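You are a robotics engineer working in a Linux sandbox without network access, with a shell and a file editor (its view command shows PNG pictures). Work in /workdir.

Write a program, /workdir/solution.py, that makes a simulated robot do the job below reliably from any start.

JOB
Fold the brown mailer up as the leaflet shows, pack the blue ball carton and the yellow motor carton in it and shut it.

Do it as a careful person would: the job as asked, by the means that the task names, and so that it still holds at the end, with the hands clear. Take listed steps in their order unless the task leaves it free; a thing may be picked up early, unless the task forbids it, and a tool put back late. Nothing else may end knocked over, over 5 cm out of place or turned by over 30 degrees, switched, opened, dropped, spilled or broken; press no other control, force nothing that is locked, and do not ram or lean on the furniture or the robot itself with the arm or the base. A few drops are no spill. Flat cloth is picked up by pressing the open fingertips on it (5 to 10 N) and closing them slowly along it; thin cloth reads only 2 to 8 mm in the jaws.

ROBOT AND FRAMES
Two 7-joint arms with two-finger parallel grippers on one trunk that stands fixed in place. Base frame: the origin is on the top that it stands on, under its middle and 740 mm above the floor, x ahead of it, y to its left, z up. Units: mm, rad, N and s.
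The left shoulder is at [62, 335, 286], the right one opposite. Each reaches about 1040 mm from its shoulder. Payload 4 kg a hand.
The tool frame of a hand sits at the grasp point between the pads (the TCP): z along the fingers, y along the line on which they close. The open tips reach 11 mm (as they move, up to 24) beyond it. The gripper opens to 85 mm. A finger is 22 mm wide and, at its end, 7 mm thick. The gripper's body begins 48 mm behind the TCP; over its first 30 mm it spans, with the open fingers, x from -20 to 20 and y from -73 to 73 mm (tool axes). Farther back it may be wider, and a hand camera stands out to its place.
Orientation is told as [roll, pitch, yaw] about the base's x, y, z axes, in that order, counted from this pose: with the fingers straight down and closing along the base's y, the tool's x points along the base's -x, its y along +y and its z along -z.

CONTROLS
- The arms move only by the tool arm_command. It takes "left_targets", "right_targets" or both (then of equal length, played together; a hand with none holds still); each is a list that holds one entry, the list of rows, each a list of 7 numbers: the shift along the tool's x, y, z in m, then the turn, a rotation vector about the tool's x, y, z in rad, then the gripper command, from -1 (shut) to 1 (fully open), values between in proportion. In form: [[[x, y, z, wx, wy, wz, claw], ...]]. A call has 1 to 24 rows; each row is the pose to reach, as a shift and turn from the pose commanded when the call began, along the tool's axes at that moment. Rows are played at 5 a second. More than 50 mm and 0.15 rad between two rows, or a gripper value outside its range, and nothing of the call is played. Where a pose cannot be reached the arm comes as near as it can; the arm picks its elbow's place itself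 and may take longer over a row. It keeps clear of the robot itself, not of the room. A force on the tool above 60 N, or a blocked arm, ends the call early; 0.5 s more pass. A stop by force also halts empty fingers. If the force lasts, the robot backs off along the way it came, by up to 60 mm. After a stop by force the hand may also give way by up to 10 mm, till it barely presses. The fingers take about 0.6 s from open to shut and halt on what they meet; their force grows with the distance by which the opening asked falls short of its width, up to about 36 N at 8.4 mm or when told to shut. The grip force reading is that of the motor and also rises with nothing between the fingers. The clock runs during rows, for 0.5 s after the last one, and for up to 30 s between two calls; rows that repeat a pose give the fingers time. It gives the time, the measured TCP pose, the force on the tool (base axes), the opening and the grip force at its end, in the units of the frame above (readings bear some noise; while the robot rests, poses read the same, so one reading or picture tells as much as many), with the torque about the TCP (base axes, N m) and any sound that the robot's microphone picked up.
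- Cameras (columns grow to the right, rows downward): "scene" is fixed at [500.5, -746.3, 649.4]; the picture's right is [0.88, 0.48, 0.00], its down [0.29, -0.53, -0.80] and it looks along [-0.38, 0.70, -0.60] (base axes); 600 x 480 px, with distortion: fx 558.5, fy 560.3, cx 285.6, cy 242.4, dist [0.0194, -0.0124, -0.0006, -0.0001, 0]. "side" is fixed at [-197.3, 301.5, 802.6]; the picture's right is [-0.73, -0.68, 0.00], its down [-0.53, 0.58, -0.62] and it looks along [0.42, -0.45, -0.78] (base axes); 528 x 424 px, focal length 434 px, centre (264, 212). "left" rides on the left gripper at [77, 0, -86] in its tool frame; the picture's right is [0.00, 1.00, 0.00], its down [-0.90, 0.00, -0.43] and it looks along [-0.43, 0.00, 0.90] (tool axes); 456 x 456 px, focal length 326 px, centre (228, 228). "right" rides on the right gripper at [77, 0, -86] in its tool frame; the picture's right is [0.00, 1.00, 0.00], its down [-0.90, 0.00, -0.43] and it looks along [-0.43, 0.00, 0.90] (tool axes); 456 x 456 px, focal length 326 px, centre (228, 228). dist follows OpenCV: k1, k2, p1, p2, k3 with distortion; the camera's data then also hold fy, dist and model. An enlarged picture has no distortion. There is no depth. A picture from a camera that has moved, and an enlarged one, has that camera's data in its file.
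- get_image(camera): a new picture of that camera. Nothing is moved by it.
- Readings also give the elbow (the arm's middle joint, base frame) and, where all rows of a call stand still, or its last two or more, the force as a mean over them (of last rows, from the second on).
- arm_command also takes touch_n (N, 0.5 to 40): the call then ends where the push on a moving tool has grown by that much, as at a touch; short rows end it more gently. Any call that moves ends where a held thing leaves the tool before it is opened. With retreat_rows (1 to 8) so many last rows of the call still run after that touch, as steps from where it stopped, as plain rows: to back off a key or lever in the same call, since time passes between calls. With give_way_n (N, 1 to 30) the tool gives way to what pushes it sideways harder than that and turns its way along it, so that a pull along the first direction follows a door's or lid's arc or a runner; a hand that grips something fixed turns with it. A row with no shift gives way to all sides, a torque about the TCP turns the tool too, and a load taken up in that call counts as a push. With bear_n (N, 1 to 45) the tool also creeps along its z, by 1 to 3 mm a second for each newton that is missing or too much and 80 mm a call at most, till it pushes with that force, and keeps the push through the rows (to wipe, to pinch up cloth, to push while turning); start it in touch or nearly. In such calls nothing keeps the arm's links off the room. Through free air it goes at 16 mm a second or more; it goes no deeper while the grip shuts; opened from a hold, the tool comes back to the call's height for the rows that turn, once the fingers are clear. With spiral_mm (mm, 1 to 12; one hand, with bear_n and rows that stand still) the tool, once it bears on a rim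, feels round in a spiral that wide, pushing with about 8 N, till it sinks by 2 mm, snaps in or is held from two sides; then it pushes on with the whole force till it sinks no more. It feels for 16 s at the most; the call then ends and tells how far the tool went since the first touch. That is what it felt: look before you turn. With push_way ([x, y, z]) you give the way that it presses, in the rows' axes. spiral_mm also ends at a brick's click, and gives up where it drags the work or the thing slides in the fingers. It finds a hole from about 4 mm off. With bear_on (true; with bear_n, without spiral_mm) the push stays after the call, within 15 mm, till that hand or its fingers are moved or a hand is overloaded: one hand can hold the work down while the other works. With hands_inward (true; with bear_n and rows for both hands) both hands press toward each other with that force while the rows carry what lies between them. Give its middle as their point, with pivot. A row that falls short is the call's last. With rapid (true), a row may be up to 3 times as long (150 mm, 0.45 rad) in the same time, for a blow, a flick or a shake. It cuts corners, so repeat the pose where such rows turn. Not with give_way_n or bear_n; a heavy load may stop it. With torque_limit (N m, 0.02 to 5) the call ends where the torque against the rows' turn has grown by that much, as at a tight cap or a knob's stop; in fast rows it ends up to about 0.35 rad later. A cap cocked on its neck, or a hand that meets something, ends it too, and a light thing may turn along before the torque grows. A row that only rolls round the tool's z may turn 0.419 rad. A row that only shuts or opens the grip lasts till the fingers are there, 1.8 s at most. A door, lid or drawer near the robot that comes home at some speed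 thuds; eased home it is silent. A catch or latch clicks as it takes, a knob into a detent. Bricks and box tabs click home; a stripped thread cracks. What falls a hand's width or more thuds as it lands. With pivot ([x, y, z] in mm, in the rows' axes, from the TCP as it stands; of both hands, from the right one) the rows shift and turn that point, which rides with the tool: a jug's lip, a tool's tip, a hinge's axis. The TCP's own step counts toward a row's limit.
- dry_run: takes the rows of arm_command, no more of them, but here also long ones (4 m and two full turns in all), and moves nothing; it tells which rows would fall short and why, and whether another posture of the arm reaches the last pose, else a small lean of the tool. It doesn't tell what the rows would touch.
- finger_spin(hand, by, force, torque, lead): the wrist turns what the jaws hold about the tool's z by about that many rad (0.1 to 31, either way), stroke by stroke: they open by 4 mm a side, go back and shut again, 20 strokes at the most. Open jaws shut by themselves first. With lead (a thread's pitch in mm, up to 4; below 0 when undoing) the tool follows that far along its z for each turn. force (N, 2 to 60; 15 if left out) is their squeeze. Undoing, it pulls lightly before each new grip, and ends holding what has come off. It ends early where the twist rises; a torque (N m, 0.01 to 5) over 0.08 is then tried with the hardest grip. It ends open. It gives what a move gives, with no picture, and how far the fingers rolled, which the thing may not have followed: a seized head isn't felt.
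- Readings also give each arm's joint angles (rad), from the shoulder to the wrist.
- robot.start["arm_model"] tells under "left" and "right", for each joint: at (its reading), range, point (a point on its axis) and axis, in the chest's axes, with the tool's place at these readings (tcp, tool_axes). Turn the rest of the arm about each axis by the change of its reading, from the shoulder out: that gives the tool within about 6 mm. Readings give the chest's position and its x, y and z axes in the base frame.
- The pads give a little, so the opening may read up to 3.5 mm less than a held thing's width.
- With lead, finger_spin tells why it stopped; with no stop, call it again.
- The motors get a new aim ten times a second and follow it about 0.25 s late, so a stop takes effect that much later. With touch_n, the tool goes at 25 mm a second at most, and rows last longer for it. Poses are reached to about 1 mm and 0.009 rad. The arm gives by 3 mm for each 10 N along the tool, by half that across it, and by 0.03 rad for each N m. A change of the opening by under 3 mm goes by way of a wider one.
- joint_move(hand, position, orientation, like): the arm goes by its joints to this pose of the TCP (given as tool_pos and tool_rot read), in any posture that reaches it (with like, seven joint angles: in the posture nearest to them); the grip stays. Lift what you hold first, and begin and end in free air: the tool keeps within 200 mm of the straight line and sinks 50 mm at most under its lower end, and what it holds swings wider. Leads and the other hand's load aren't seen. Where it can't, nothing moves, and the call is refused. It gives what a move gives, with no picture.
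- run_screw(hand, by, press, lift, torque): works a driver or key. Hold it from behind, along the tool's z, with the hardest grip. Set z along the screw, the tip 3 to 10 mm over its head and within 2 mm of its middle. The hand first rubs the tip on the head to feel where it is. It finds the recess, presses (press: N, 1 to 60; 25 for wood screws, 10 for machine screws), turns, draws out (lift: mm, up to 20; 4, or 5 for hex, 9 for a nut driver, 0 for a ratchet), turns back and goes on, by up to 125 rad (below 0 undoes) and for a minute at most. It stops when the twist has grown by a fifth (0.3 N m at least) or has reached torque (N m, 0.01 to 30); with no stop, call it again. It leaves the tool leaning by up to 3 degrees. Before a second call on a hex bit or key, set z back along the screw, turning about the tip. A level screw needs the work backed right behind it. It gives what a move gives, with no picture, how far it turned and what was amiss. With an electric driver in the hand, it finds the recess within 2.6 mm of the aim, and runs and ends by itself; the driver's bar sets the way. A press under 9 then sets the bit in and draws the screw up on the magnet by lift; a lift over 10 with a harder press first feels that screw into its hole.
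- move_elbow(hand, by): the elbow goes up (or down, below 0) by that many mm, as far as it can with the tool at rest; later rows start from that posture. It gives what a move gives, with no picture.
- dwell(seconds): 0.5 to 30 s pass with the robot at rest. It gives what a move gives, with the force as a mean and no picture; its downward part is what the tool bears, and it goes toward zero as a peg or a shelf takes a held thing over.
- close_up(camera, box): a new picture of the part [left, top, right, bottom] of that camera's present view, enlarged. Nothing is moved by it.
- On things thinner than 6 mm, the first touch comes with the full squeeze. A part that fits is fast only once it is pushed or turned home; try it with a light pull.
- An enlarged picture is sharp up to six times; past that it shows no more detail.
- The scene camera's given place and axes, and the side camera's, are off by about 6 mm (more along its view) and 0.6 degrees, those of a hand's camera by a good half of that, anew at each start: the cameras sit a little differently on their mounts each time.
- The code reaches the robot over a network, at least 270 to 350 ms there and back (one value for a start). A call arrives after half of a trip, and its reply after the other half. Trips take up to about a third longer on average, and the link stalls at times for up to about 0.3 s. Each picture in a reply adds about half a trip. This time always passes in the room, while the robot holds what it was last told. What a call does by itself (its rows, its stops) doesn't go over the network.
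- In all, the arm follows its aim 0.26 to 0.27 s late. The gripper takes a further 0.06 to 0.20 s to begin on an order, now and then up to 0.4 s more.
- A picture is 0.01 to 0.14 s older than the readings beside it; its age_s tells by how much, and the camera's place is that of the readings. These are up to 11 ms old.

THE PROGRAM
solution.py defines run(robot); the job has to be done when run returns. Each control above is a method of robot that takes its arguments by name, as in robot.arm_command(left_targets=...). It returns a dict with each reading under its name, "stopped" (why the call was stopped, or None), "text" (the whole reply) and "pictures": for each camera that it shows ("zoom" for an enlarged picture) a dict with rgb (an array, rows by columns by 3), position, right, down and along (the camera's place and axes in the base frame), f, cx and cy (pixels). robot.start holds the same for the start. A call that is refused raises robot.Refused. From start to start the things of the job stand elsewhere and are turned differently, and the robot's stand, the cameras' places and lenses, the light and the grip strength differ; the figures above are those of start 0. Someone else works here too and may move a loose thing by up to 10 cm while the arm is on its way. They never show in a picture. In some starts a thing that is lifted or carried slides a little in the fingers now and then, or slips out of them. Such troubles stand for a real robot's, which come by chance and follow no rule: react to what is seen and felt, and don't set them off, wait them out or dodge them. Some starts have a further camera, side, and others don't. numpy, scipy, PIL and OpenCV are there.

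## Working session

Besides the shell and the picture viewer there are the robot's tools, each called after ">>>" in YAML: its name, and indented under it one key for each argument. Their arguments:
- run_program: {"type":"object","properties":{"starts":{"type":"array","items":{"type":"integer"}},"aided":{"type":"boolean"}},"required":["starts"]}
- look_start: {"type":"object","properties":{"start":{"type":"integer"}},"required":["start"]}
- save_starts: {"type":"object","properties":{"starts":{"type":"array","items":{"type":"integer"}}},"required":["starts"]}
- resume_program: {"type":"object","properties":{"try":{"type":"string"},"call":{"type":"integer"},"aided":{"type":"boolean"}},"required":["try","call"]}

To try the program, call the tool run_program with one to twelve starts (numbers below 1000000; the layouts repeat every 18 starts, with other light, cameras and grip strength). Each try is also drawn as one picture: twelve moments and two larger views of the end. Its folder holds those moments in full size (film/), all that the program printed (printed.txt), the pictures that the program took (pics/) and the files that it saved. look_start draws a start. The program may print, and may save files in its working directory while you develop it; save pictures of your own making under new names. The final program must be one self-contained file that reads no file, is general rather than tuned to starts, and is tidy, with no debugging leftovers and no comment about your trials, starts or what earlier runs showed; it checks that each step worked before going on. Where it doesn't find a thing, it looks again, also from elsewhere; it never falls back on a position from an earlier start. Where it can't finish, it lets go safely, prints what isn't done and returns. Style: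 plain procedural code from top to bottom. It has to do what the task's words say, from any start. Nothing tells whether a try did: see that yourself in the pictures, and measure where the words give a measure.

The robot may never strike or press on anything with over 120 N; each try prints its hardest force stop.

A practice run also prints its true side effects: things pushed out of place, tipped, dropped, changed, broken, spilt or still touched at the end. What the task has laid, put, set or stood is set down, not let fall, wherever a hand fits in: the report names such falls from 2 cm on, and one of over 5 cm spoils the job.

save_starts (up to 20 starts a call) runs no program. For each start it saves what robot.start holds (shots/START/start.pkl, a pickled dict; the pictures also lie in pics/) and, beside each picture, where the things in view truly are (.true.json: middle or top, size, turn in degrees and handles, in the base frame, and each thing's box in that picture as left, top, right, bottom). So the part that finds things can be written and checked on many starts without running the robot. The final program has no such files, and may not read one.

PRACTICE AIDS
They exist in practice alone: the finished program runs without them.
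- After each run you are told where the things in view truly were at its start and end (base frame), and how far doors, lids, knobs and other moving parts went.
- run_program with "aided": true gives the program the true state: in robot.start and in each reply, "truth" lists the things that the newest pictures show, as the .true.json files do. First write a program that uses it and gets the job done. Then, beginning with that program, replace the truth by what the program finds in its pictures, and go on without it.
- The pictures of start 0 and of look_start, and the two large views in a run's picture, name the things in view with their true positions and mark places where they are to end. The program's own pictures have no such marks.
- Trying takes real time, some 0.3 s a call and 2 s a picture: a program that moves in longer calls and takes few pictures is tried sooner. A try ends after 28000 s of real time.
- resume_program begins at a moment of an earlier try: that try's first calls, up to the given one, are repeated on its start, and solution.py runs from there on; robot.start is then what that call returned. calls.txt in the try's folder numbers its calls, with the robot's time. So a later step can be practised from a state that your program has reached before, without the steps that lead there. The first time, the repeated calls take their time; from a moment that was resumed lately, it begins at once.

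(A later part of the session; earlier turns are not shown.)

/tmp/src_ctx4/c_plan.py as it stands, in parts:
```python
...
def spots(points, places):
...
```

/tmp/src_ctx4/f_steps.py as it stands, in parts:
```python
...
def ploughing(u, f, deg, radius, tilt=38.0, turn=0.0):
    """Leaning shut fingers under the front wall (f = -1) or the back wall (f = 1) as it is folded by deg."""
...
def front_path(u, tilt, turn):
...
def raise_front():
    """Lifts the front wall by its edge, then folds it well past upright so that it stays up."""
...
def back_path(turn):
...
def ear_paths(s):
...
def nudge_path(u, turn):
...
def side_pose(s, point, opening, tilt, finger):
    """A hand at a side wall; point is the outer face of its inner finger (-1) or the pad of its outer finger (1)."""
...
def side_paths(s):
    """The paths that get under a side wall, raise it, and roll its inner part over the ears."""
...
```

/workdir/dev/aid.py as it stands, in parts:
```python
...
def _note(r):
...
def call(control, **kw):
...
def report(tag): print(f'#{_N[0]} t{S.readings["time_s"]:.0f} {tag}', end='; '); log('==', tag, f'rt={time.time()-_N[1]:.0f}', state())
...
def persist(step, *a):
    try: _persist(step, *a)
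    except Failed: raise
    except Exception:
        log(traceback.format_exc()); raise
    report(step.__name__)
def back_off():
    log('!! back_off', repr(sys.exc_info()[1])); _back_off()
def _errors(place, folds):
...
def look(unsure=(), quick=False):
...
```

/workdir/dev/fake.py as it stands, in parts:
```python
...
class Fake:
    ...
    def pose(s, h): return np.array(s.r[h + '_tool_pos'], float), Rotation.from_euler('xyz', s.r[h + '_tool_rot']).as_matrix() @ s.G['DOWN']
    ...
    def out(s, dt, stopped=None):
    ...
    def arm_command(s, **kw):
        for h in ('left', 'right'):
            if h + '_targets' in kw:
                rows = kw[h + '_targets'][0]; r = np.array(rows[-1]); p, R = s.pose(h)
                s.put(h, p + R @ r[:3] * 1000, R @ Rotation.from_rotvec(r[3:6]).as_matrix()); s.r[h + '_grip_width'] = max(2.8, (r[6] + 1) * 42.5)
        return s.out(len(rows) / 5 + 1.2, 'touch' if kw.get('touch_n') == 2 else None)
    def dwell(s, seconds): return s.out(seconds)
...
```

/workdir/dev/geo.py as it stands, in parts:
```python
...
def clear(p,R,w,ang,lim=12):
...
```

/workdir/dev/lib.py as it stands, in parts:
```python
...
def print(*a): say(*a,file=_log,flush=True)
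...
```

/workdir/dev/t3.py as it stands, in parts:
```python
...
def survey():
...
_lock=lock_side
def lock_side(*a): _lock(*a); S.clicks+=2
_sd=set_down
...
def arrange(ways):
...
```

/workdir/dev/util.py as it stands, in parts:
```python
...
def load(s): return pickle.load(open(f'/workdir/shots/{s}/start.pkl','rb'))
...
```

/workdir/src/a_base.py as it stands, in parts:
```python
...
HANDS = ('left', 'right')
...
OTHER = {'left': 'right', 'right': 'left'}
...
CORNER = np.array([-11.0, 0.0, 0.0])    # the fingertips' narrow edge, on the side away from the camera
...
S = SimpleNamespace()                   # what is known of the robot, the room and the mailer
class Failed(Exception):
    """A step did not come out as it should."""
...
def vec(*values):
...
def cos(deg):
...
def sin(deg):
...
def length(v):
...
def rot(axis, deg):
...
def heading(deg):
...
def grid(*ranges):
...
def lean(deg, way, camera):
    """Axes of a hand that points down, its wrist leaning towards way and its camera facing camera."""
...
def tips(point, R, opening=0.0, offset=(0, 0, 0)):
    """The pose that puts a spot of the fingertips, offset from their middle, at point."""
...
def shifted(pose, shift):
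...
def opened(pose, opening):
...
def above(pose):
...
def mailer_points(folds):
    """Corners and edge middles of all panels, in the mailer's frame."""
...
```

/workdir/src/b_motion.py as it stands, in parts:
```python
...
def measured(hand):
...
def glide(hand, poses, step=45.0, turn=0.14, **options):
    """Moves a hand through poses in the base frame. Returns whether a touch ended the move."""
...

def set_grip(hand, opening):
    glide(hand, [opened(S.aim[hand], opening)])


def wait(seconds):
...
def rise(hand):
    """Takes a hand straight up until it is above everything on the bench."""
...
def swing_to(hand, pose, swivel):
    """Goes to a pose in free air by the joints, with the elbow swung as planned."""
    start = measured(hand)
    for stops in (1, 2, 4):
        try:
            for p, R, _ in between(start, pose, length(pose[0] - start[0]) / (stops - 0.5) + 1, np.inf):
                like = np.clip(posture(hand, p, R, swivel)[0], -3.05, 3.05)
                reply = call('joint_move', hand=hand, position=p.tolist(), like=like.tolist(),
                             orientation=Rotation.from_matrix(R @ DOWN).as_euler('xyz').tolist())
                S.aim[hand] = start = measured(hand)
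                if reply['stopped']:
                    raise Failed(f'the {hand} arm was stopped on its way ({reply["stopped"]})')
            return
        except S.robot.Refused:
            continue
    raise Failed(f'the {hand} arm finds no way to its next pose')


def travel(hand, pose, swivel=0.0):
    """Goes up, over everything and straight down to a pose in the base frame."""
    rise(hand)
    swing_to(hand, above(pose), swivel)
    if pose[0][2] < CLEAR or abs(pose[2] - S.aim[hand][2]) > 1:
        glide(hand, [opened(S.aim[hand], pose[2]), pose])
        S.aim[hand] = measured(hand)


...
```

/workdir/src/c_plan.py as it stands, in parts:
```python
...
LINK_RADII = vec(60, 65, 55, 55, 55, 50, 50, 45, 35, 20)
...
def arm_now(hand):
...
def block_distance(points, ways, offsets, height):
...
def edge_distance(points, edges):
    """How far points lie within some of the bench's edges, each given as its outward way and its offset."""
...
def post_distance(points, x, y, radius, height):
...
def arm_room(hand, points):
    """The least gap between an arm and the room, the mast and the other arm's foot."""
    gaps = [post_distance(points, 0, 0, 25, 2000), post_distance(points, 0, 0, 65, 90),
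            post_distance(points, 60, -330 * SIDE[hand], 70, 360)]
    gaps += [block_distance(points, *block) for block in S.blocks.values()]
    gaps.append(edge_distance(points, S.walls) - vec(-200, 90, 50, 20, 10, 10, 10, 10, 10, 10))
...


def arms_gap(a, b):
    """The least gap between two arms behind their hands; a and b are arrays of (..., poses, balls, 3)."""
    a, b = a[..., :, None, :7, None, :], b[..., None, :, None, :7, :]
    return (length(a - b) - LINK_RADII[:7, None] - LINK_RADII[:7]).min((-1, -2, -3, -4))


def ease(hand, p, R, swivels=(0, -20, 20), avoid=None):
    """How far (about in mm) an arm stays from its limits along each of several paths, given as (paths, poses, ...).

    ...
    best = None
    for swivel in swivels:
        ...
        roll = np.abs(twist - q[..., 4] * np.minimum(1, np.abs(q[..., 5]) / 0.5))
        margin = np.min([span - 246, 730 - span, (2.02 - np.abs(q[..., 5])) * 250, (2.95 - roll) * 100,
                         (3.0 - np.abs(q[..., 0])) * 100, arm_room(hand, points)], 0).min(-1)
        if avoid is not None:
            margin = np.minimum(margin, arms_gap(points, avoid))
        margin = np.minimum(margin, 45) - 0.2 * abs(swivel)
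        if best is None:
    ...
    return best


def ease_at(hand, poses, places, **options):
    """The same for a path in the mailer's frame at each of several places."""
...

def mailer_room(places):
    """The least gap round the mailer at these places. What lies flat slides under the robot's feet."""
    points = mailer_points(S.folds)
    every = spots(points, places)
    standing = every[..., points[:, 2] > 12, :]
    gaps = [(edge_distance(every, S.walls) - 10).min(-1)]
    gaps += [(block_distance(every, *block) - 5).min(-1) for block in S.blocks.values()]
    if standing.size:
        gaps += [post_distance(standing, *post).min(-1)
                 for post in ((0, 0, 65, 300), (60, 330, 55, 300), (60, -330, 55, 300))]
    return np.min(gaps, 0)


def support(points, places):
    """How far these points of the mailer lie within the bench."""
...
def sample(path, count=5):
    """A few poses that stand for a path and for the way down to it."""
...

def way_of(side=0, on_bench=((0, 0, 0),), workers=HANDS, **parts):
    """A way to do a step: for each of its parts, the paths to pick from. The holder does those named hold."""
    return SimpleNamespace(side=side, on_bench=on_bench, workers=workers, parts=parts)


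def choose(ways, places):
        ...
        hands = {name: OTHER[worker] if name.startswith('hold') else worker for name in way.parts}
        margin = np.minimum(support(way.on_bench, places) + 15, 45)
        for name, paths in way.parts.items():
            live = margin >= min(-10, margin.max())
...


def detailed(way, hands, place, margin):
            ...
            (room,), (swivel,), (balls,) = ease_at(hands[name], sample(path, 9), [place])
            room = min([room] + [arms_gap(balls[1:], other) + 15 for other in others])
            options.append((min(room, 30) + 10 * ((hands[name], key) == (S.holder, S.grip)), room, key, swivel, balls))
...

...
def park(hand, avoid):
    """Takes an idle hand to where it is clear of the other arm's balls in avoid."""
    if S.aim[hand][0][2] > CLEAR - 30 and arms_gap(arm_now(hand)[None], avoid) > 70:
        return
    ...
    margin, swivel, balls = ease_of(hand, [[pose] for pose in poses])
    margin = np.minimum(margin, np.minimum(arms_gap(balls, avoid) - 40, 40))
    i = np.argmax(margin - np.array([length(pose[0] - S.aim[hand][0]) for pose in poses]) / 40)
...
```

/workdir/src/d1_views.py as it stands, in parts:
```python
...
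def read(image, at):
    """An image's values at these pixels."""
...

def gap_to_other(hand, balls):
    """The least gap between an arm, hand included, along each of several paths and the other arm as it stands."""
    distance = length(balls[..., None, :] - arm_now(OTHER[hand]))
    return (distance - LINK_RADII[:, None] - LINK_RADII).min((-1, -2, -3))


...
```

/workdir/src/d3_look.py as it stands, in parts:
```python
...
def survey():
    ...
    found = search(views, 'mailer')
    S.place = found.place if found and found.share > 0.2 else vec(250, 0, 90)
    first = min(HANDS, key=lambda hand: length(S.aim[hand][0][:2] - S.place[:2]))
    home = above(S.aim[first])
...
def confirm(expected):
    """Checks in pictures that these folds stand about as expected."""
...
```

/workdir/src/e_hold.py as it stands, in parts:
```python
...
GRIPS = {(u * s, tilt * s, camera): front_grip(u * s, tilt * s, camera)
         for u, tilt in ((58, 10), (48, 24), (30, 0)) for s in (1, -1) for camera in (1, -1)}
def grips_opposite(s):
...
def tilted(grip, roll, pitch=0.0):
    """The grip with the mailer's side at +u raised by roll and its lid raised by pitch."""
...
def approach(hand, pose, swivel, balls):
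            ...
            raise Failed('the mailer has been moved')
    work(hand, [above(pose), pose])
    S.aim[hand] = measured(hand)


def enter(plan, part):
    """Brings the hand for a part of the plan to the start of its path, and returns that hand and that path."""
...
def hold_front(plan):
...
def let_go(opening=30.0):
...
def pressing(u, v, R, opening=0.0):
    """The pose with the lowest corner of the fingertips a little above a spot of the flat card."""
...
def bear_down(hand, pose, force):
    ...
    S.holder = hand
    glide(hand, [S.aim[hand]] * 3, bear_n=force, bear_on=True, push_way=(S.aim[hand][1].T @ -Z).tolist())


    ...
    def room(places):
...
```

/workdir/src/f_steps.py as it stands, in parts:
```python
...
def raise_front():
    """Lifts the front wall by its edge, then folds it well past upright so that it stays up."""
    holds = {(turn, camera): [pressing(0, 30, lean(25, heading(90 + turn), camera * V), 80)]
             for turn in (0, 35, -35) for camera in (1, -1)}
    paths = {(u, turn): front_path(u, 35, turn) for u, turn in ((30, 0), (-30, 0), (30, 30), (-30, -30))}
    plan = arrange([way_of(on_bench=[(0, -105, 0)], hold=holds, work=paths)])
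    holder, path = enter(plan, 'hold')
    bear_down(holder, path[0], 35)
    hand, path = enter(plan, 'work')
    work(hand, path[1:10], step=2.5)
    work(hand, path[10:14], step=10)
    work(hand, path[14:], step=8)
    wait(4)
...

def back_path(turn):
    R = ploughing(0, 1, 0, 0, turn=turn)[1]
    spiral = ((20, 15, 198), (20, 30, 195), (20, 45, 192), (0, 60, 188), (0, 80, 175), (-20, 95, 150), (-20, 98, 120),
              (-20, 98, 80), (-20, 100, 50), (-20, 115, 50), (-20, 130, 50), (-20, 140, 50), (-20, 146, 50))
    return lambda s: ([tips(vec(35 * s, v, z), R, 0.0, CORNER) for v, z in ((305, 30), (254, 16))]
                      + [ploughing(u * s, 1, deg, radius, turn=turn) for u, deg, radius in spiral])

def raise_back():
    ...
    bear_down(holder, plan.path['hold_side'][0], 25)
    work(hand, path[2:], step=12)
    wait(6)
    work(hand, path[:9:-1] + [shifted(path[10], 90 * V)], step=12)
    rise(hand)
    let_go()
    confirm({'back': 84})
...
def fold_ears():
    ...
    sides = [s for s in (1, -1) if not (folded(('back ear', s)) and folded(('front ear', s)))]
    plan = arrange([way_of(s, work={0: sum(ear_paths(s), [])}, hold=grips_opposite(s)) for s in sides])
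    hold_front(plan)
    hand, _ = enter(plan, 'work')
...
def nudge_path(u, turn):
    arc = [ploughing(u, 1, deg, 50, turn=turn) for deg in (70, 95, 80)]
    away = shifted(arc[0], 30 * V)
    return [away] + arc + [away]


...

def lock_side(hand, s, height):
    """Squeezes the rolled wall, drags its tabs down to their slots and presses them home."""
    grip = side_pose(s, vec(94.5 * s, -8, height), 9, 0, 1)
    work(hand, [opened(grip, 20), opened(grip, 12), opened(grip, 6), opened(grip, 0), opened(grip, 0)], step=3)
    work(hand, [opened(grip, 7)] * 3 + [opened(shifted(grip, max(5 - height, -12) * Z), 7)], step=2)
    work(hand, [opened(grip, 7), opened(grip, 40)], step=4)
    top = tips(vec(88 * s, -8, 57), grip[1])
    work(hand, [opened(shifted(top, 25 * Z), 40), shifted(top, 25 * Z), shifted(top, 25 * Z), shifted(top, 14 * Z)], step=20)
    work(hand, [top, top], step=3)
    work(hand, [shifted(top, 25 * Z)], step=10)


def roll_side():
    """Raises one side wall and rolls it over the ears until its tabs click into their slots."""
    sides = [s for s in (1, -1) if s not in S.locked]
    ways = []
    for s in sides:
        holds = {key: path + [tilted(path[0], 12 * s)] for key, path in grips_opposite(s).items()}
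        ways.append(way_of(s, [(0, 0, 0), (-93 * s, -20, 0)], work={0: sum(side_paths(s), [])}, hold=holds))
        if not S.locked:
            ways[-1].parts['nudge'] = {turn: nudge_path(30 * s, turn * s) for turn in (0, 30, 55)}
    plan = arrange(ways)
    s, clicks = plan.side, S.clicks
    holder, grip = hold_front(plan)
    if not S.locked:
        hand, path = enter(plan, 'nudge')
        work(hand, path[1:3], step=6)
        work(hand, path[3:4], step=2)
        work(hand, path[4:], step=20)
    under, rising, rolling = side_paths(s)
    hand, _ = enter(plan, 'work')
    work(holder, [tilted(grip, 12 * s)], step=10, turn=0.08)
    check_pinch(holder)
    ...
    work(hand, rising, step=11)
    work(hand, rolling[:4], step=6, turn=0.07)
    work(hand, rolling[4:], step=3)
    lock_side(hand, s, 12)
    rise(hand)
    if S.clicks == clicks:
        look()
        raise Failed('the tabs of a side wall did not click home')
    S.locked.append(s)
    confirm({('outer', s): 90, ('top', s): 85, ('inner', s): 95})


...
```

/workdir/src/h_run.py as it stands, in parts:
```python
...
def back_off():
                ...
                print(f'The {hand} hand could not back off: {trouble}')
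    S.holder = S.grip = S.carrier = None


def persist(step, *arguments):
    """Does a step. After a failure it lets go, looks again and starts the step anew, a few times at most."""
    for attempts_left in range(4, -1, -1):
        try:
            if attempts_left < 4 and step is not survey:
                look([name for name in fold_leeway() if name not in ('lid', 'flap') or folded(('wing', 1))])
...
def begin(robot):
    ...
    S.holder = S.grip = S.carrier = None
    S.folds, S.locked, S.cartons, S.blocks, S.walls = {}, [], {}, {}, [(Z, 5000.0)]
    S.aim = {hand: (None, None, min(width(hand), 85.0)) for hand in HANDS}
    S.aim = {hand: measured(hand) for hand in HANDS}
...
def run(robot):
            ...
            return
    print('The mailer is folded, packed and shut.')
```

```bash
cd /workdir && grep -n "^14[01]\|^12[45]" runs/035_start4/calls.txt | cut -c1-200; python3 - <<'E'
import pickle,numpy as np,glob
from scipy.spatial.transform import Rotation as Ro
np.set_printoptions(suppress=True,precision=0)
s=pickle.load(open('shots/4/start.pkl','rb'))
def fk(h,q):
    m=s['arm_model'][h]; P=np.array(m['point']+[m['tcp']],float); A=np.array(m['axis'])
    for i in range(7):
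        R=Ro.from_rotvec(A[i]*(q[i]-m['at'][i])).as_matrix(); P[i+1:]=P[i]+(P[i+1:]-P[i])@R.T; A[i+1:]=A[i+1:]@R.T
    return P+np.array(s['chest position'])
for q in ([2.,0.8,0.7,2.5,0.5,-0.2,-2.4],[2.1,0.7,0.8,2.5,1.1,-0.1,-2.9]):
    P=fk('right',q); print(P[3:].round(), np.hypot(P[3:,0],P[3:,1]))
E
```

```text
124:124 273.6 s arm_command
125:125 275.6 s arm_command
140:140 300.4 s arm_command
141:141 302.5 s joint_move
[[-60. -50. 576.]
 [ 29. -65. 388.]
 [ 77. -72. 294.]
 [142. -54. 141.]
 [196. -38.  10.]] [ 78.  71. 106. 151. 200.]
[[-72. -89. 605.]
 [ 20. -79. 418.]
 [ 70. -74. 325.]
 [136. -57. 171.]
 [192. -43.  42.]] [115.  81. 102. 147. 196.]
```

View /workdir/runs/035_start4/film/10_279s.png

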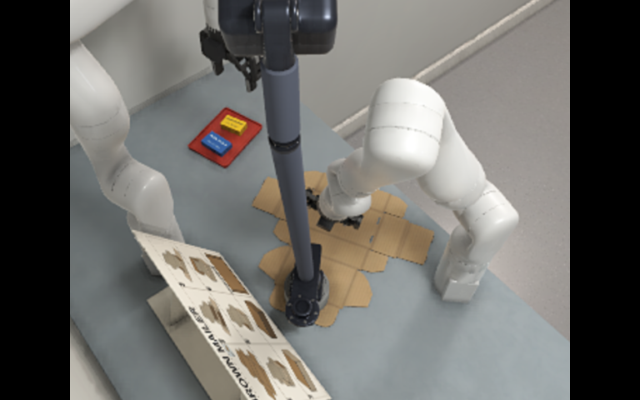

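```bash
cd /workdir && python3 - <<'E'
import re
def sub(f, a, b, n=1):
    s = open(f).read(); assert s.count(a) >= 1, (f, a); assert n != 1 or s.count(a) == 1, (f, a, s.count(a)); open(f, 'w').write(s.replace(a, b))
# --- motion
sub('src/b_motion.py', """        except S.robot.Refused:
            continue
    raise Failed(f'the {hand} arm finds no way to its next pose')
""", """        except S.robot.Refused:
            continue
    glide(hand, [opened(pose, S.aim[hand][2])])
""")
sub('src/b_motion.py', """        glide(hand, [opened(S.aim[hand], pose[2]), pose])
        S.aim[hand] = measured(hand)
""", """        glide(hand, [opened(S.aim[hand], pose[2]), pose, pose])
""")
sub('src/b_motion.py', """def set_grip(hand, opening):""", """def press(hand, force, rows, **options):
    \"\"\"A hand that touches something presses straight down on it for so many rows.\"\"\"
    glide(hand, [S.aim[hand]] * rows, bear_n=force, push_way=(S.aim[hand][1].T @ -Z).tolist(), **options)


def set_grip(hand, opening):""")
# --- plan
sub('src/c_plan.py', """    gaps = [post_distance(points, 0, 0, 25, 2000), post_distance(points, 0, 0, 65, 90),
""", """    gaps = [post_distance(points, 0, 0, vec(25, 40, 45, 40, 30, 25, 25, 25, 25, 25), 2000),
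            post_distance(points, 0, 0, 65, 90),
""")
sub('src/c_plan.py', '''def arms_gap(a, b):
    """The least gap between two arms behind their hands; a and b are arrays of (..., poses, balls, 3)."""
    a, b = a[..., :, None, :7, None, :], b[..., None, :, None, :7, :]
    return (length(a - b) - LINK_RADII[:7, None] - LINK_RADII[:7]).min((-1, -2, -3, -4))


def ease(hand, p, R, swivels=(0, -20, 20), avoid=None):''', '''def arms_gap(a, b, count=10):
    """The least gap between the first count balls of two arms; a and b are arrays of (..., poses, balls, 3)."""
    a, b = a[..., :, None, :count, None, :], b[..., None, :, None, :count, :]
    return (length(a - b) - LINK_RADII[:count, None] - LINK_RADII[:count]).min((-1, -2, -3, -4))


def ease(hand, p, R, swivels=(0, -20, 20)):''')
sub('src/c_plan.py', """        if avoid is not None:
            margin = np.minimum(margin, arms_gap(points, avoid))
""", "")
sub('src/c_plan.py', "span - 246", "span - 252", 2)
sub('src/c_plan.py', "arms_gap(balls[1:], other) + 15", "arms_gap(balls[1:], other, 7) + 15")
sub('src/c_plan.py', '''def mailer_room(places):
    """The least gap round the mailer at these places. What lies flat slides under the robot's feet."""
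    points = mailer_points(S.folds)
    every = spots(points, places)
    standing = every[..., points[:, 2] > 12, :]
    gaps = [(edge_distance(every, S.walls) - 10).min(-1)]
    gaps += [(block_distance(every, *block) - 5).min(-1) for block in S.blocks.values()]
    if standing.size:
        gaps += [post_distance(standing, *post).min(-1)
                 for post in ((0, 0, 65, 300), (60, 330, 55, 300), (60, -330, 55, 300))]
    return np.min(gaps, 0)
''', '''def points_room(points, places):
    """The least gap round these points of the mailer at these places. What lies flat slides under the robot's feet."""
    every = spots(points, places)
    standing = every[..., points[:, 2] > 6, :]
    gaps = [(edge_distance(every, S.walls) - 10).min(-1)]
    gaps += [(block_distance(every, *block) - 5).min(-1) for block in S.blocks.values()]
    if standing.size:
        gaps += [post_distance(standing, *post).min(-1)
                 for post in ((0, 0, 65, 300), (60, 330, 55, 300), (60, -330, 55, 300))]
    return np.min(gaps, 0)


def mailer_room(places):
    return points_room(mailer_points(S.folds), places)


def swept(*changes):
    """The points that the mailer passes through as its folds change in these ways."""
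    now = mailer_points(S.folds)
    points = np.vstack([mailer_points({**S.folds, **change}) for change in changes])
    return points[length(points[:, None] - now).min(1) > 3]
''')
sub('src/c_plan.py', '''def way_of(side=0, on_bench=((0, 0, 0),), workers=HANDS, **parts):
    """A way to do a step: for each of its parts, the paths to pick from. The holder does those named hold."""
    return SimpleNamespace(side=side, on_bench=on_bench, workers=workers, parts=parts)
''', '''def way_of(side=0, on_bench=((0, 0, 0),), moving=np.zeros((1, 3)), workers=HANDS, **parts):
    """A way to do a step: for each of its parts, the paths to pick from. The holder does those named hold.

    The points on_bench need the bench under them, and the moving ones need room."""
    return SimpleNamespace(side=side, on_bench=on_bench, moving=moving, workers=workers, parts=parts)
''')
sub('src/c_plan.py', """        margin = np.minimum(support(way.on_bench, places) + 15, 45)
""", """        margin = np.minimum(np.minimum(support(way.on_bench, places), points_room(way.moving, places) - 10) + 15, 45)
""")
sub('src/c_plan.py', """arms_gap(arm_now(hand)[None], avoid) > 70:""", """arms_gap(arm_now(hand)[None], avoid) > 90:""")
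sub('src/c_plan.py', """np.minimum(arms_gap(balls, avoid) - 40, 40))""", """np.minimum(arms_gap(balls, avoid) - 60, 40))""")
open('src/c_plan.py', 'a').write('''

def stand_clear():
    """Takes both hands away from the mailer."""
    column = spots(np.linspace(400 * Z, 100 * Z, len(LINK_RADII)), S.place)
    for hand in HANDS:
        park(hand, np.array([column, arm_now(OTHER[hand])]))
''')
sub('src/d1_views.py', '''def gap_to_other(hand, balls):
    """The least gap between an arm, hand included, along each of several paths and the other arm as it stands."""
    distance = length(balls[..., None, :] - arm_now(OTHER[hand]))
    return (distance - LINK_RADII[:, None] - LINK_RADII).min((-1, -2, -3))
''', '''def gap_to_other(hand, balls):
    """The least gap between an arm along each of several paths and the other arm as it stands."""
    return arms_gap(balls, arm_now(OTHER[hand])[None])
''')
# --- hold
sub('src/e_hold.py', """    work(hand, [above(pose), pose])
    S.aim[hand] = measured(hand)
""", """    work(hand, [above(pose), pose, pose])
""")
sub('src/e_hold.py', """    glide(hand, [S.aim[hand]] * 3, bear_n=force, bear_on=True, push_way=(S.aim[hand][1].T @ -Z).tolist())
""", """    for _ in range(3):
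        press(hand, force, 3, bear_on=True)
        if S.readings[hand + '_contact_force'][2] > 0.6 * force:
            return
    raise Failed('the holding hand does not press on the card')
""")
# --- steps
sub('src/f_steps.py', """    holds = {(turn, camera): [pressing(0, 30, lean(25, heading(90 + turn), camera * V), 80)]
             for turn in (0, 35, -35) for camera in (1, -1)}
    paths = {(u, turn): front_path(u, 35, turn) for u, turn in ((30, 0), (-30, 0), (30, 30), (-30, -30))}
    plan = arrange([way_of(on_bench=[(0, -105, 0)], hold=holds, work=paths)])
""", """    holds = {(turn, camera): [pressing(0, 30 + abs(turn) / 4, lean(25, heading(90 + turn), camera * heading(90 + turn)), 80)]
             for turn in (0, 25, -25, 50, -50) for camera in (1, -1)}
    paths = {(u, turn): front_path(u, 35, turn) for u, turn in ((30, 0), (-30, 0), (30, 30), (-30, -30))}
    plan = arrange([way_of(0, [(0, -105, 0)], swept({'front': 30}, {'front': 90}, {'front': 145}), hold=holds, work=paths)])
""")
sub('src/f_steps.py', """(-20, 130, 50), (-20, 140, 50), (-20, 146, 50))""", """(-20, 130, 52), (-20, 138, 54), (-20, 142, 54))""")
sub('src/f_steps.py', """    plan = arrange([way_of(
        s, [(-150 * s, -10, 0), (0, 54, 0)],
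        work={turn: back_path(turn * s)(s) for turn in (0, 25)},
        hold={key: [grip, tilted(grip, 25 * s, 14)] for key, grip in GRIPS.items() if abs(key[0]) < 50},
        hold_side={(turn, camera): [pressing(-150 * s, -10, lean(30, -s * cos(turn) * U - sin(turn) * V, camera * V))]
                   for turn in (0, 30) for camera in (1, -1)}) for s in (1, -1)])
""", """    ways = []
    for s in (1, -1):
        moving = np.vstack([swept({'back': 15}, {'back': 60}, {'back': 150}), grid((100 * s, 160 * s, 222 * s), (-55, 55), [50])])
        ways.append(way_of(
            s, [(-150 * s, -10, 0), (0, 54, 0)], moving, work={turn: back_path(s, turn * s) for turn in (0, 25)},
            hold={key: [grip, tilted(grip, 25 * s, 14)] for key, grip in GRIPS.items() if abs(key[0]) < 50},
            hold_side={(turn, camera): [pressing(-150 * s, -10, lean(38, way, rot(Z, camera) @ way))]
                       for turn in (0, 30) for way in [-s * cos(turn) * U - sin(turn) * V] for camera in (0, 90, -90)}))
    plan = arrange(ways)
""")
sub('src/f_steps.py', """def back_path(turn):""", """def back_path(s, turn):""")
sub('src/f_steps.py', """    return lambda s: ([tips(vec(35 * s, v, z), R, 0.0, CORNER) for v, z in ((305, 30), (254, 16))]
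                      + [ploughing(u * s, 1, deg, radius, turn=turn) for u, deg, radius in spiral])""", """    return ([tips(vec(35 * s, v, z), R, 0.0, CORNER) for v, z in ((305, 30), (254, 16))]
            + [ploughing(u * s, 1, deg, radius, turn=turn) for u, deg, radius in spiral])""")
sub('src/f_steps.py', """    work(hand, path[2:], step=12)
    wait(6)
    work(hand, path[:9:-1]""", """    work(hand, path[2:], step=12)
    for force in (15, 25, 35):
        press(hand, force, 10)
    press(hand, 35, 20)
    work(hand, path[:9:-1]""")
sub('src/f_steps.py', """    plan = arrange([way_of(s, work={0: sum(ear_paths(s), [])}, hold=grips_opposite(s)) for s in sides])
""", """    if not sides:
        return
    plan = arrange([way_of(s, work={0: sum(ear_paths(s), [])}, hold=grips_opposite(s)) for s in sides])
""")
sub('src/f_steps.py', """    away = shifted(arc[0], 30 * V)
    return [away] + arc + [away]
""", """    away = shifted(arc[0], 90 * V)
    return [away, shifted(arc[0], 10 * V)] + arc[1:] + [away]
""")
sub('src/f_steps.py', """    top = tips(vec(88 * s, -8, 57), grip[1])
    work(hand, [opened(shifted(top, 25 * Z), 40), shifted(top, 25 * Z), shifted(top, 25 * Z), shifted(top, 14 * Z)], step=20)
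    work(hand, [top, top], step=3)
    work(hand, [shifted(top, 25 * Z)], step=10)
""", """    over = tips(vec(88 * s, -8, 82), grip[1])
    work(hand, [opened(over, 40), over, over], step=20)
    for v in (0, 24, -20):
        top = shifted(over, v * V - 25 * Z)
        work(hand, [shifted(top, 14 * Z)], step=15)
        work(hand, [top, top], step=3)
        work(hand, [shifted(top, 20 * Z)], step=10)
        if S.clicks >= clicks + 2:
            break
    return S.clicks > clicks
""")
sub('src/f_steps.py', '''def lock_side(hand, s, height):
    """Squeezes the rolled wall, drags its tabs down to their slots and presses them home."""
    grip = side_pose(s, vec(94.5 * s, -8, height), 9, 0, 1)''', '''def lock_side(hand, s):
    """Squeezes the rolled wall, drags its tabs down to their slots and presses them home. Returns whether they clicked."""
    grip, clicks = side_pose(s, vec(94.5 * s, -8, 12), 9, 0, 1), S.clicks''')
sub('src/f_steps.py', "shifted(grip, max(5 - height, -12) * Z)", "shifted(grip, -7 * Z)")
sub('src/f_steps.py', """    sides = [s for s in (1, -1) if s not in S.locked]
    ways = []
    for s in sides:
        holds = {key: path + [tilted(path[0], 12 * s)] for key, path in grips_opposite(s).items()}
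        ways.append(way_of(s, [(0, 0, 0), (-93 * s, -20, 0)], work={0: sum(side_paths(s), [])}, hold=holds))
        if not S.locked:
            ways[-1].parts['nudge'] = {turn: nudge_path(30 * s, turn * s) for turn in (0, 30, 55)}
    plan = arrange(ways)
    s, clicks = plan.side, S.clicks
    holder, grip = hold_front(plan)
    if not S.locked:
        hand, path = enter(plan, 'nudge')
        work(hand, path[1:3], step=6)
        work(hand, path[3:4], step=2)
        work(hand, path[4:], step=20)
""", """    ways = []
    for s in (s for s in (1, -1) if s not in S.locked):
        holds = {key: path + [tilted(path[0], 12 * s)] for key, path in grips_opposite(s).items()}
        ways.append(way_of(s, [(0, 0, 0), (-93 * s, -20, 0)], grid((160 * s, 222 * s), (-55, 0, 55), [30]),
                           work={0: sum(side_paths(s), [])}, hold=holds))
        if not S.locked and S.folds['back'] < 83:
            ways[-1].parts['nudge'] = {turn: nudge_path(30 * s, turn * s) for turn in (0, 30, 55)}
    plan = arrange(ways)
    s = plan.side
    holder, grip = hold_front(plan)
    if 'nudge' in plan.path:
        hand, path = enter(plan, 'nudge')
        work(hand, path[1:2], step=25)
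        work(hand, path[2:3], step=6)
        work(hand, path[3:4], step=2)
        work(hand, path[4:], step=20)
""")
sub('src/f_steps.py', """    work(hand, rolling[:4], step=6, turn=0.07)
    work(hand, rolling[4:], step=3)
    lock_side(hand, s, 12)
    rise(hand)
    if S.clicks == clicks:
        look()
        raise Failed('the tabs of a side wall did not click home')
    S.locked.append(s)
    confirm({('outer', s): 90, ('top', s): 85, ('inner', s): 95})
""", """    S.folds.update({('outer', s): 50, ('top', s): 40, ('inner', s): 60})
    work(hand, rolling[:4], step=6, turn=0.07)
    work(hand, rolling[4:], step=3)
    if not lock_side(hand, s):
        raise Failed('the tabs of a side wall did not click home')
    rise(hand)
    confirm({('outer', s): 90, ('top', s): 85, ('inner', s): 95})
    S.locked.append(s)
""")
sub('src/f_steps.py', """    plan = arrange(ways)
    let_go()
    S.holder = pinch_lid""", """    if not ways:
        return
    plan = arrange(ways)
    let_go()
    S.holder = pinch_lid""")
sub('src/h_run.py', """    S.holder = S.grip = S.carrier = None


def persist""", """    S.holder = S.grip = S.carrier = None
    try:
        stand_clear()
    except (Failed, S.robot.Refused) as trouble:
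        print(f'The hands could not stand clear: {trouble}')


def persist""")
sub('src/h_run.py', """    S.folds, S.locked, S.cartons, S.blocks, S.walls = {}, [], {}, {}, [(Z, 5000.0)]
""", """    S.place, S.folds, S.locked, S.cartons, S.blocks, S.walls = vec(250, 0, 90), {}, [], {}, {}, [(Z, 5000.0)]
""")
sub('src/d3_look.py', """    S.place = found.place if found and found.share > 0.2 else vec(250, 0, 90)
""", """    if found and found.share > 0.2:
        S.place = found.place
""")
sub('src/h_run.py', """    print('The mailer is folded""", """    back_off()
    print('The mailer is folded""")
# --- aid: state dumps
sub('dev/aid.py', "    report(step.__name__)\n", """    report(step.__name__)
    pickle.dump({k: v for k, v in vars(S).items() if k not in ('robot', 'readings')}, open(f'state{_N[0]:03}.pkl', 'wb'))
""")
sub('dev/t3.py', "def lock_side(*a): _lock(*a); S.clicks+=2", "def lock_side(*a): _lock(*a); return True")
sub('dev/fake.py', "        return s.out(len(rows)", "                s.r[h + '_contact_force'] = [0, 0, kw.get('bear_n', 0)]\n        return s.out(len(rows)")
E
cat > dev/res.py <<'E'
"""res.py RUNDIR CALL JOBINDEX : writes dev/resume.py, an overlay that restores the state saved at that call."""
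import sys, base64
run, n, k = sys.argv[1], int(sys.argv[2]), int(sys.argv[3])
blob = base64.b64encode(open(f'/workdir/runs/{run}/state{n:03}.pkl', 'rb').read()).decode()
open('/workdir/dev/resume.py', 'w').write(f'''
import base64
def begin(robot):
    _note(robot.start); vars(S).update(pickle.loads(base64.b64decode({blob!r}))); S.robot, S.readings = robot, dict(robot.start); _N[0] = {n}
JOB = JOB[{k}:]
''')
E
sh dev/build.sh dev/aid.py && (python3 dev/t3.py 0 1 2 4 6 & python3 dev/t3.py 8 9 13 16 17; wait) 2>&1 | cut -c1-420
```

```text
8 survey [10]raise_f [35 @300,-410,135]raise_b [38 @300,-380,105]fold_ea [36 @270,-380,60]fold_ea [31]roll_si [35 @270,-380,120]roll_si [33]pack [38 @270,-290,120]Trying again, since the yellow carton is not in the mailer.
[45]Trying again, since the yellow carton is not in the mailer.
[45]Trying again, since the yellow carton is not in the mailer.
[45]Trying again, since the yellow carton is not in the mailer.
[45]Stopped, since the yellow carton is not in the mailer. Not done: packing the yellow carton, folding the first wing, folding the other wing, shutting the lid.
    614 8
9 survey Trying again, since the arms cannot reach the mailer as this step needs.
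Trying again, since the arms cannot reach the mailer as this step needs.
Trying again, since the arms cannot reach the mailer as this step needs.
Trying again, since the arms cannot reach the mailer as this step needs.
Stopped, since the arms cannot reach the mailer as this step needs. Not done: raising the front wall, raising the back wall, folding in the first two ears, folding in the other two ears, locking the first side wall, locking the other side wall, packing the blue carton, packing the yellow carton, folding the first wing, folding the other wing, shutting the lid.
    52 1
13 survey [-6]raise_f [34 @270,-80,-165]raise_b [45 @270,-80,150]fold_ea [41 @270,-80,-45]fold_ea [35 @270,-80,-60]roll_si [41 @300,-80,150]roll_si [45]pack [36]pack [41]fold_wi [45 @300,-80,60]fold_wi [38 @300,-80,165]shut_li The mailer is folded, packed and shut.
    739 11
16 survey [45]raise_f [40 @270,-200,-30]raise_b [38 @270,-200,-45]fold_ea [35 @360,-350,-90]fold_ea [37]roll_si [38]roll_si [44 @360,-350,-120]pack [36 @360,-320,-120]pack [37 @300,-290,-120]fold_wi [38 @270,-290,-60]fold_wi [37 @330,-290,0]shut_li The mailer is folded, packed and shut.
    791 12
17 survey [28]raise_f [36 @300,-140,-60]raise_b [32]fold_ea [39 @300,-140,150]fold_ea [45]roll_si [40 @330,-170,90]roll_si [45]pack [39]pack [40 @330,-170,75]fold_wi [45 @330,-170,105]fold_wi [36 @360,-140,150]shut_li The mailer is folded, packed and shut.
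    724 10
0 survey [16]raise_f [41 @330,-410,135]raise_b [35 @330,-380,105]fold_ea [41 @330,-320,60]fold_ea [37]roll_si [45 @330,-320,105]roll_si [45]pack [45]pack [40 @330,-320,90]fold_wi [38 @330,-350,75]fold_wi [45 @330,-350,0]shut_li The mailer is folded, packed and shut.
    737 11
1 survey [41]raise_f [37 @240,-50,-135]raise_b [41 @300,-20,-135]fold_ea [42 @300,-20,-45]fold_ea [41 @300,-50,-45]roll_si [36 @300,40,-135]roll_si [45]pack [41]pack [40]fold_wi [45 @300,40,-45]fold_wi [38 @330,130,-45]shut_li The mailer is folded, packed and shut.
    751 12
2 survey [24]raise_f [39 @240,70,-45]raise_b [41 @270,10,-45]fold_ea [35 @270,10,-135]fold_ea [36 @300,40,-135]roll_si [41 @300,-50,-45]roll_si [41]pack [45]pack [41]fold_wi [45 @300,-50,-135]fold_wi [35 @300,-140,-135]shut_li The mailer is folded, packed and shut.
    771 11
4 survey [21]raise_f [38 @240,-50,-150]raise_b [41 @240,-50,165]fold_ea [45 @270,-50,-45]fold_ea [23]roll_si [35 @270,-50,105]roll_si [45]pack [45]pack [45 @270,-50,120]fold_wi [45 @270,-50,60]fold_wi [36 @330,-80,15]shut_li The mailer is folded, packed and shut.
    736 10
6 survey [-13]raise_f [30 @270,-140,-165]raise_b [44 @270,-140,150]fold_ea [41 @270,-140,-45]fold_ea [41 @300,-140,-45]roll_si [41 @300,-140,105]roll_si [45]pack [45]pack [45]fold_wi [45 @300,-140,60]fold_wi [45 @300,-140,165]shut_li The mailer is folded, packed and shut.
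    739 11
```

```bash
cd /workdir && cat > /tmp/q1.py <<'E'
import sys
args=sys.argv[1:]; sys.argv=sys.argv[:1]
exec(open('/workdir/dev/t3.py').read())
def arrange(ways):
    w=ways[0]; P=np.array([S.place])
    print(' support',support(w.on_bench,P),'moving',points_room(w.moving,P))
    for name,paths in w.parts.items():
        for h in HANDS:
            print('  ',name,h,{k:int(ease_at(h,sample(p,9),P,swivels=(0,-20,20,-45,45))[0][0]) for k,p in paths.items()})
    raise SystemExit
for LAYOUT in map(int,args):
    _T.clear(); f=fake.Fake(LAYOUT,globals()); begin(f); survey(); print(LAYOUT,S.place)
    try: raise_front()
    except SystemExit: pass
E
python3 /tmp/q1.py 6 9 13 11 15 8 10
```

```text
6 [ 189. -193.   37.]
 support [-1.1] moving [-7.4]
   hold left {(0, 1): -11, (0, -1): 22, (25, 1): 13, (25, -1): 13, (-25, 1): -19, (-25, -1): 41, (50, 1): 12, (50, -1): 12, (-50, 1): 10, (-50, -1): 45}
   hold right {(0, 1): 13, (0, -1): -7, (25, 1): -25, (25, -1): -25, (-25, 1): 45, (-25, -1): -6, (50, 1): -71, (50, -1): -71, (-50, 1): 45, (-50, -1): 24}
   work left {(30, 0): -85, (-30, 0): -101, (30, 30): -42, (-30, -30): -111}
   work right {(30, 0): -13, (-30, 0): -65, (30, 30): -13, (-30, -30): -86}
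9 [149. 158.  51.]
 support [89.4] moving [19.5]
   hold left {(0, 1): -168, (0, -1): -168, (25, 1): -116, (25, -1): -116, (-25, 1): -208, (-25, -1): -208, (50, 1): -67, (50, -1): -67, (-50, 1): -190, (-50, -1): -190}
   hold right {(0, 1): -48, (0, -1): -48, (25, 1): 0, (25, -1): 0, (-25, 1): -88, (-25, -1): -88, (50, 1): -6, (50, -1): -6, (-50, 1): -67, (-50, -1): -67}
   work left {(30, 0): 45, (-30, 0): 45, (30, 30): 45, (-30, -30): 45}
   work right {(30, 0): 45, (-30, 0): 45, (30, 30): 45, (-30, -30): 39}
13 [ 167. -169.   42.]
 support [7.6] moving [-7.1]
   hold left {(0, 1): -35, (0, -1): -7, (25, 1): -9, (25, -1): -9, (-25, 1): -18, (-25, -1): 18, (50, 1): -7, (50, -1): -7, (-50, 1): -11, (-50, -1): 45}
   hold right {(0, 1): -7, (0, -1): -7, (25, 1): -15, (25, -1): -15, (-25, 1): 17, (-25, -1): -5, (50, 1): -56, (50, -1): -56, (-50, 1): 45, (-50, -1): 27}
   work left {(30, 0): -45, (-30, 0): -64, (30, 30): 3, (-30, -30): -82}
   work right {(30, 0): -17, (-30, 0): -71, (30, 30): -17, (-30, -30): -101}
11 [  38. -157.  -93.]
 support [63.1] moving [-48.]
   hold left {(0, 1): 41, (0, -1): 41, (25, 1): 45, (25, -1): 45, (-25, 1): 33, (-25, -1): 33, (50, 1): 41, (50, -1): 41, (-50, 1): -5, (-50, -1): -5}
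   hold right {(0, 1): -38, (0, -1): -38, (25, 1): 3, (25, -1): 0, (-25, 1): -82, (-25, -1): -82, (50, 1): 32, (50, -1): 28, (-50, 1): -130, (-50, -1): -130}
   work left {(30, 0): 22, (-30, 0): 10, (30, 30): 22, (-30, -30): -18}
   work right {(30, 0): -39, (-30, 0): 4, (30, 30): -39, (-30, -30): -14}
15 [  48. -158.  -92.]
 support [73.1] moving [-48.5]
   hold left {(0, 1): 45, (0, -1): 45, (25, 1): 45, (25, -1): 45, (-25, 1): 39, (-25, -1): 39, (50, 1): 45, (50, -1): 45, (-50, 1): 4, (-50, -1): 4}
   hold right {(0, 1): -30, (0, -1): -30, (25, 1): 10, (25, -1): 6, (-25, 1): -72, (-25, -1): -72, (50, 1): 37, (50, -1): 33, (-50, 1): -120, (-50, -1): -120}
   work left {(30, 0): 15, (-30, 0): 6, (30, 30): 15, (-30, -30): -19}
   work right {(30, 0): -48, (-30, 0): -3, (30, 30): -48, (-30, -30): -15}
8 [ 260. -197.   85.]
 support [-4.6] moving [143.1]
   hold left {(0, 1): 24, (0, -1): 24, (25, 1): -21, (25, -1): -21, (-25, 1): 36, (-25, -1): 36, (50, 1): -41, (50, -1): -41, (-50, 1): 30, (-50, -1): 36}
   hold right {(0, 1): -96, (0, -1): -96, (25, 1): -145, (25, -1): -145, (-25, 1): -44, (-25, -1): -44, (50, 1): -165, (50, -1): -165, (-50, 1): 3, (-50, -1): -6}
   work left {(30, 0): 5, (-30, 0): -35, (30, 30): 39, (-30, -30): -91}
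   work right {(30, 0): 45, (-30, 0): 45, (30, 30): 45, (-30, -30): 45}
10 [275. 163.  73.]
 support [29.6] moving [188.2]
   hold left {(0, 1): -112, (0, -1): -112, (25, 1): -67, (25, -1): -67, (-25, 1): -137, (-25, -1): -137, (50, 1): -17, (50, -1): -17, (-50, 1): -119, (-50, -1): -119}
   hold right {(0, 1): 8, (0, -1): 8, (25, 1): 41, (25, -1): 41, (-25, 1): -12, (-25, -1): -12, (50, 1): 41, (50, -1): 41, (-50, 1): 5, (-50, -1): 5}
   work left {(30, 0): 45, (-30, 0): 45, (30, 30): 45, (-30, -30): 45}
   work right {(30, 0): 45, (-30, 0): 45, (30, 30): -13, (-30, -30): 45}
```

```bash
cd /workdir && python3 - <<'E'
import cv2,numpy as np,glob
ims=[]
for n in (9,11,15,6):
    f=sorted(glob.glob(f'shots/{n}/pics/*scene*.png')+glob.glob(f'shots/{n}/*scene*.png'))[0]
    ims.append(cv2.resize(cv2.imread(f),(560,448)))
cv2.imwrite('/tmp/a.png',np.vstack([np.hstack(ims[:2]),np.hstack(ims[2:])]))
E
```

```text
(no output)
```

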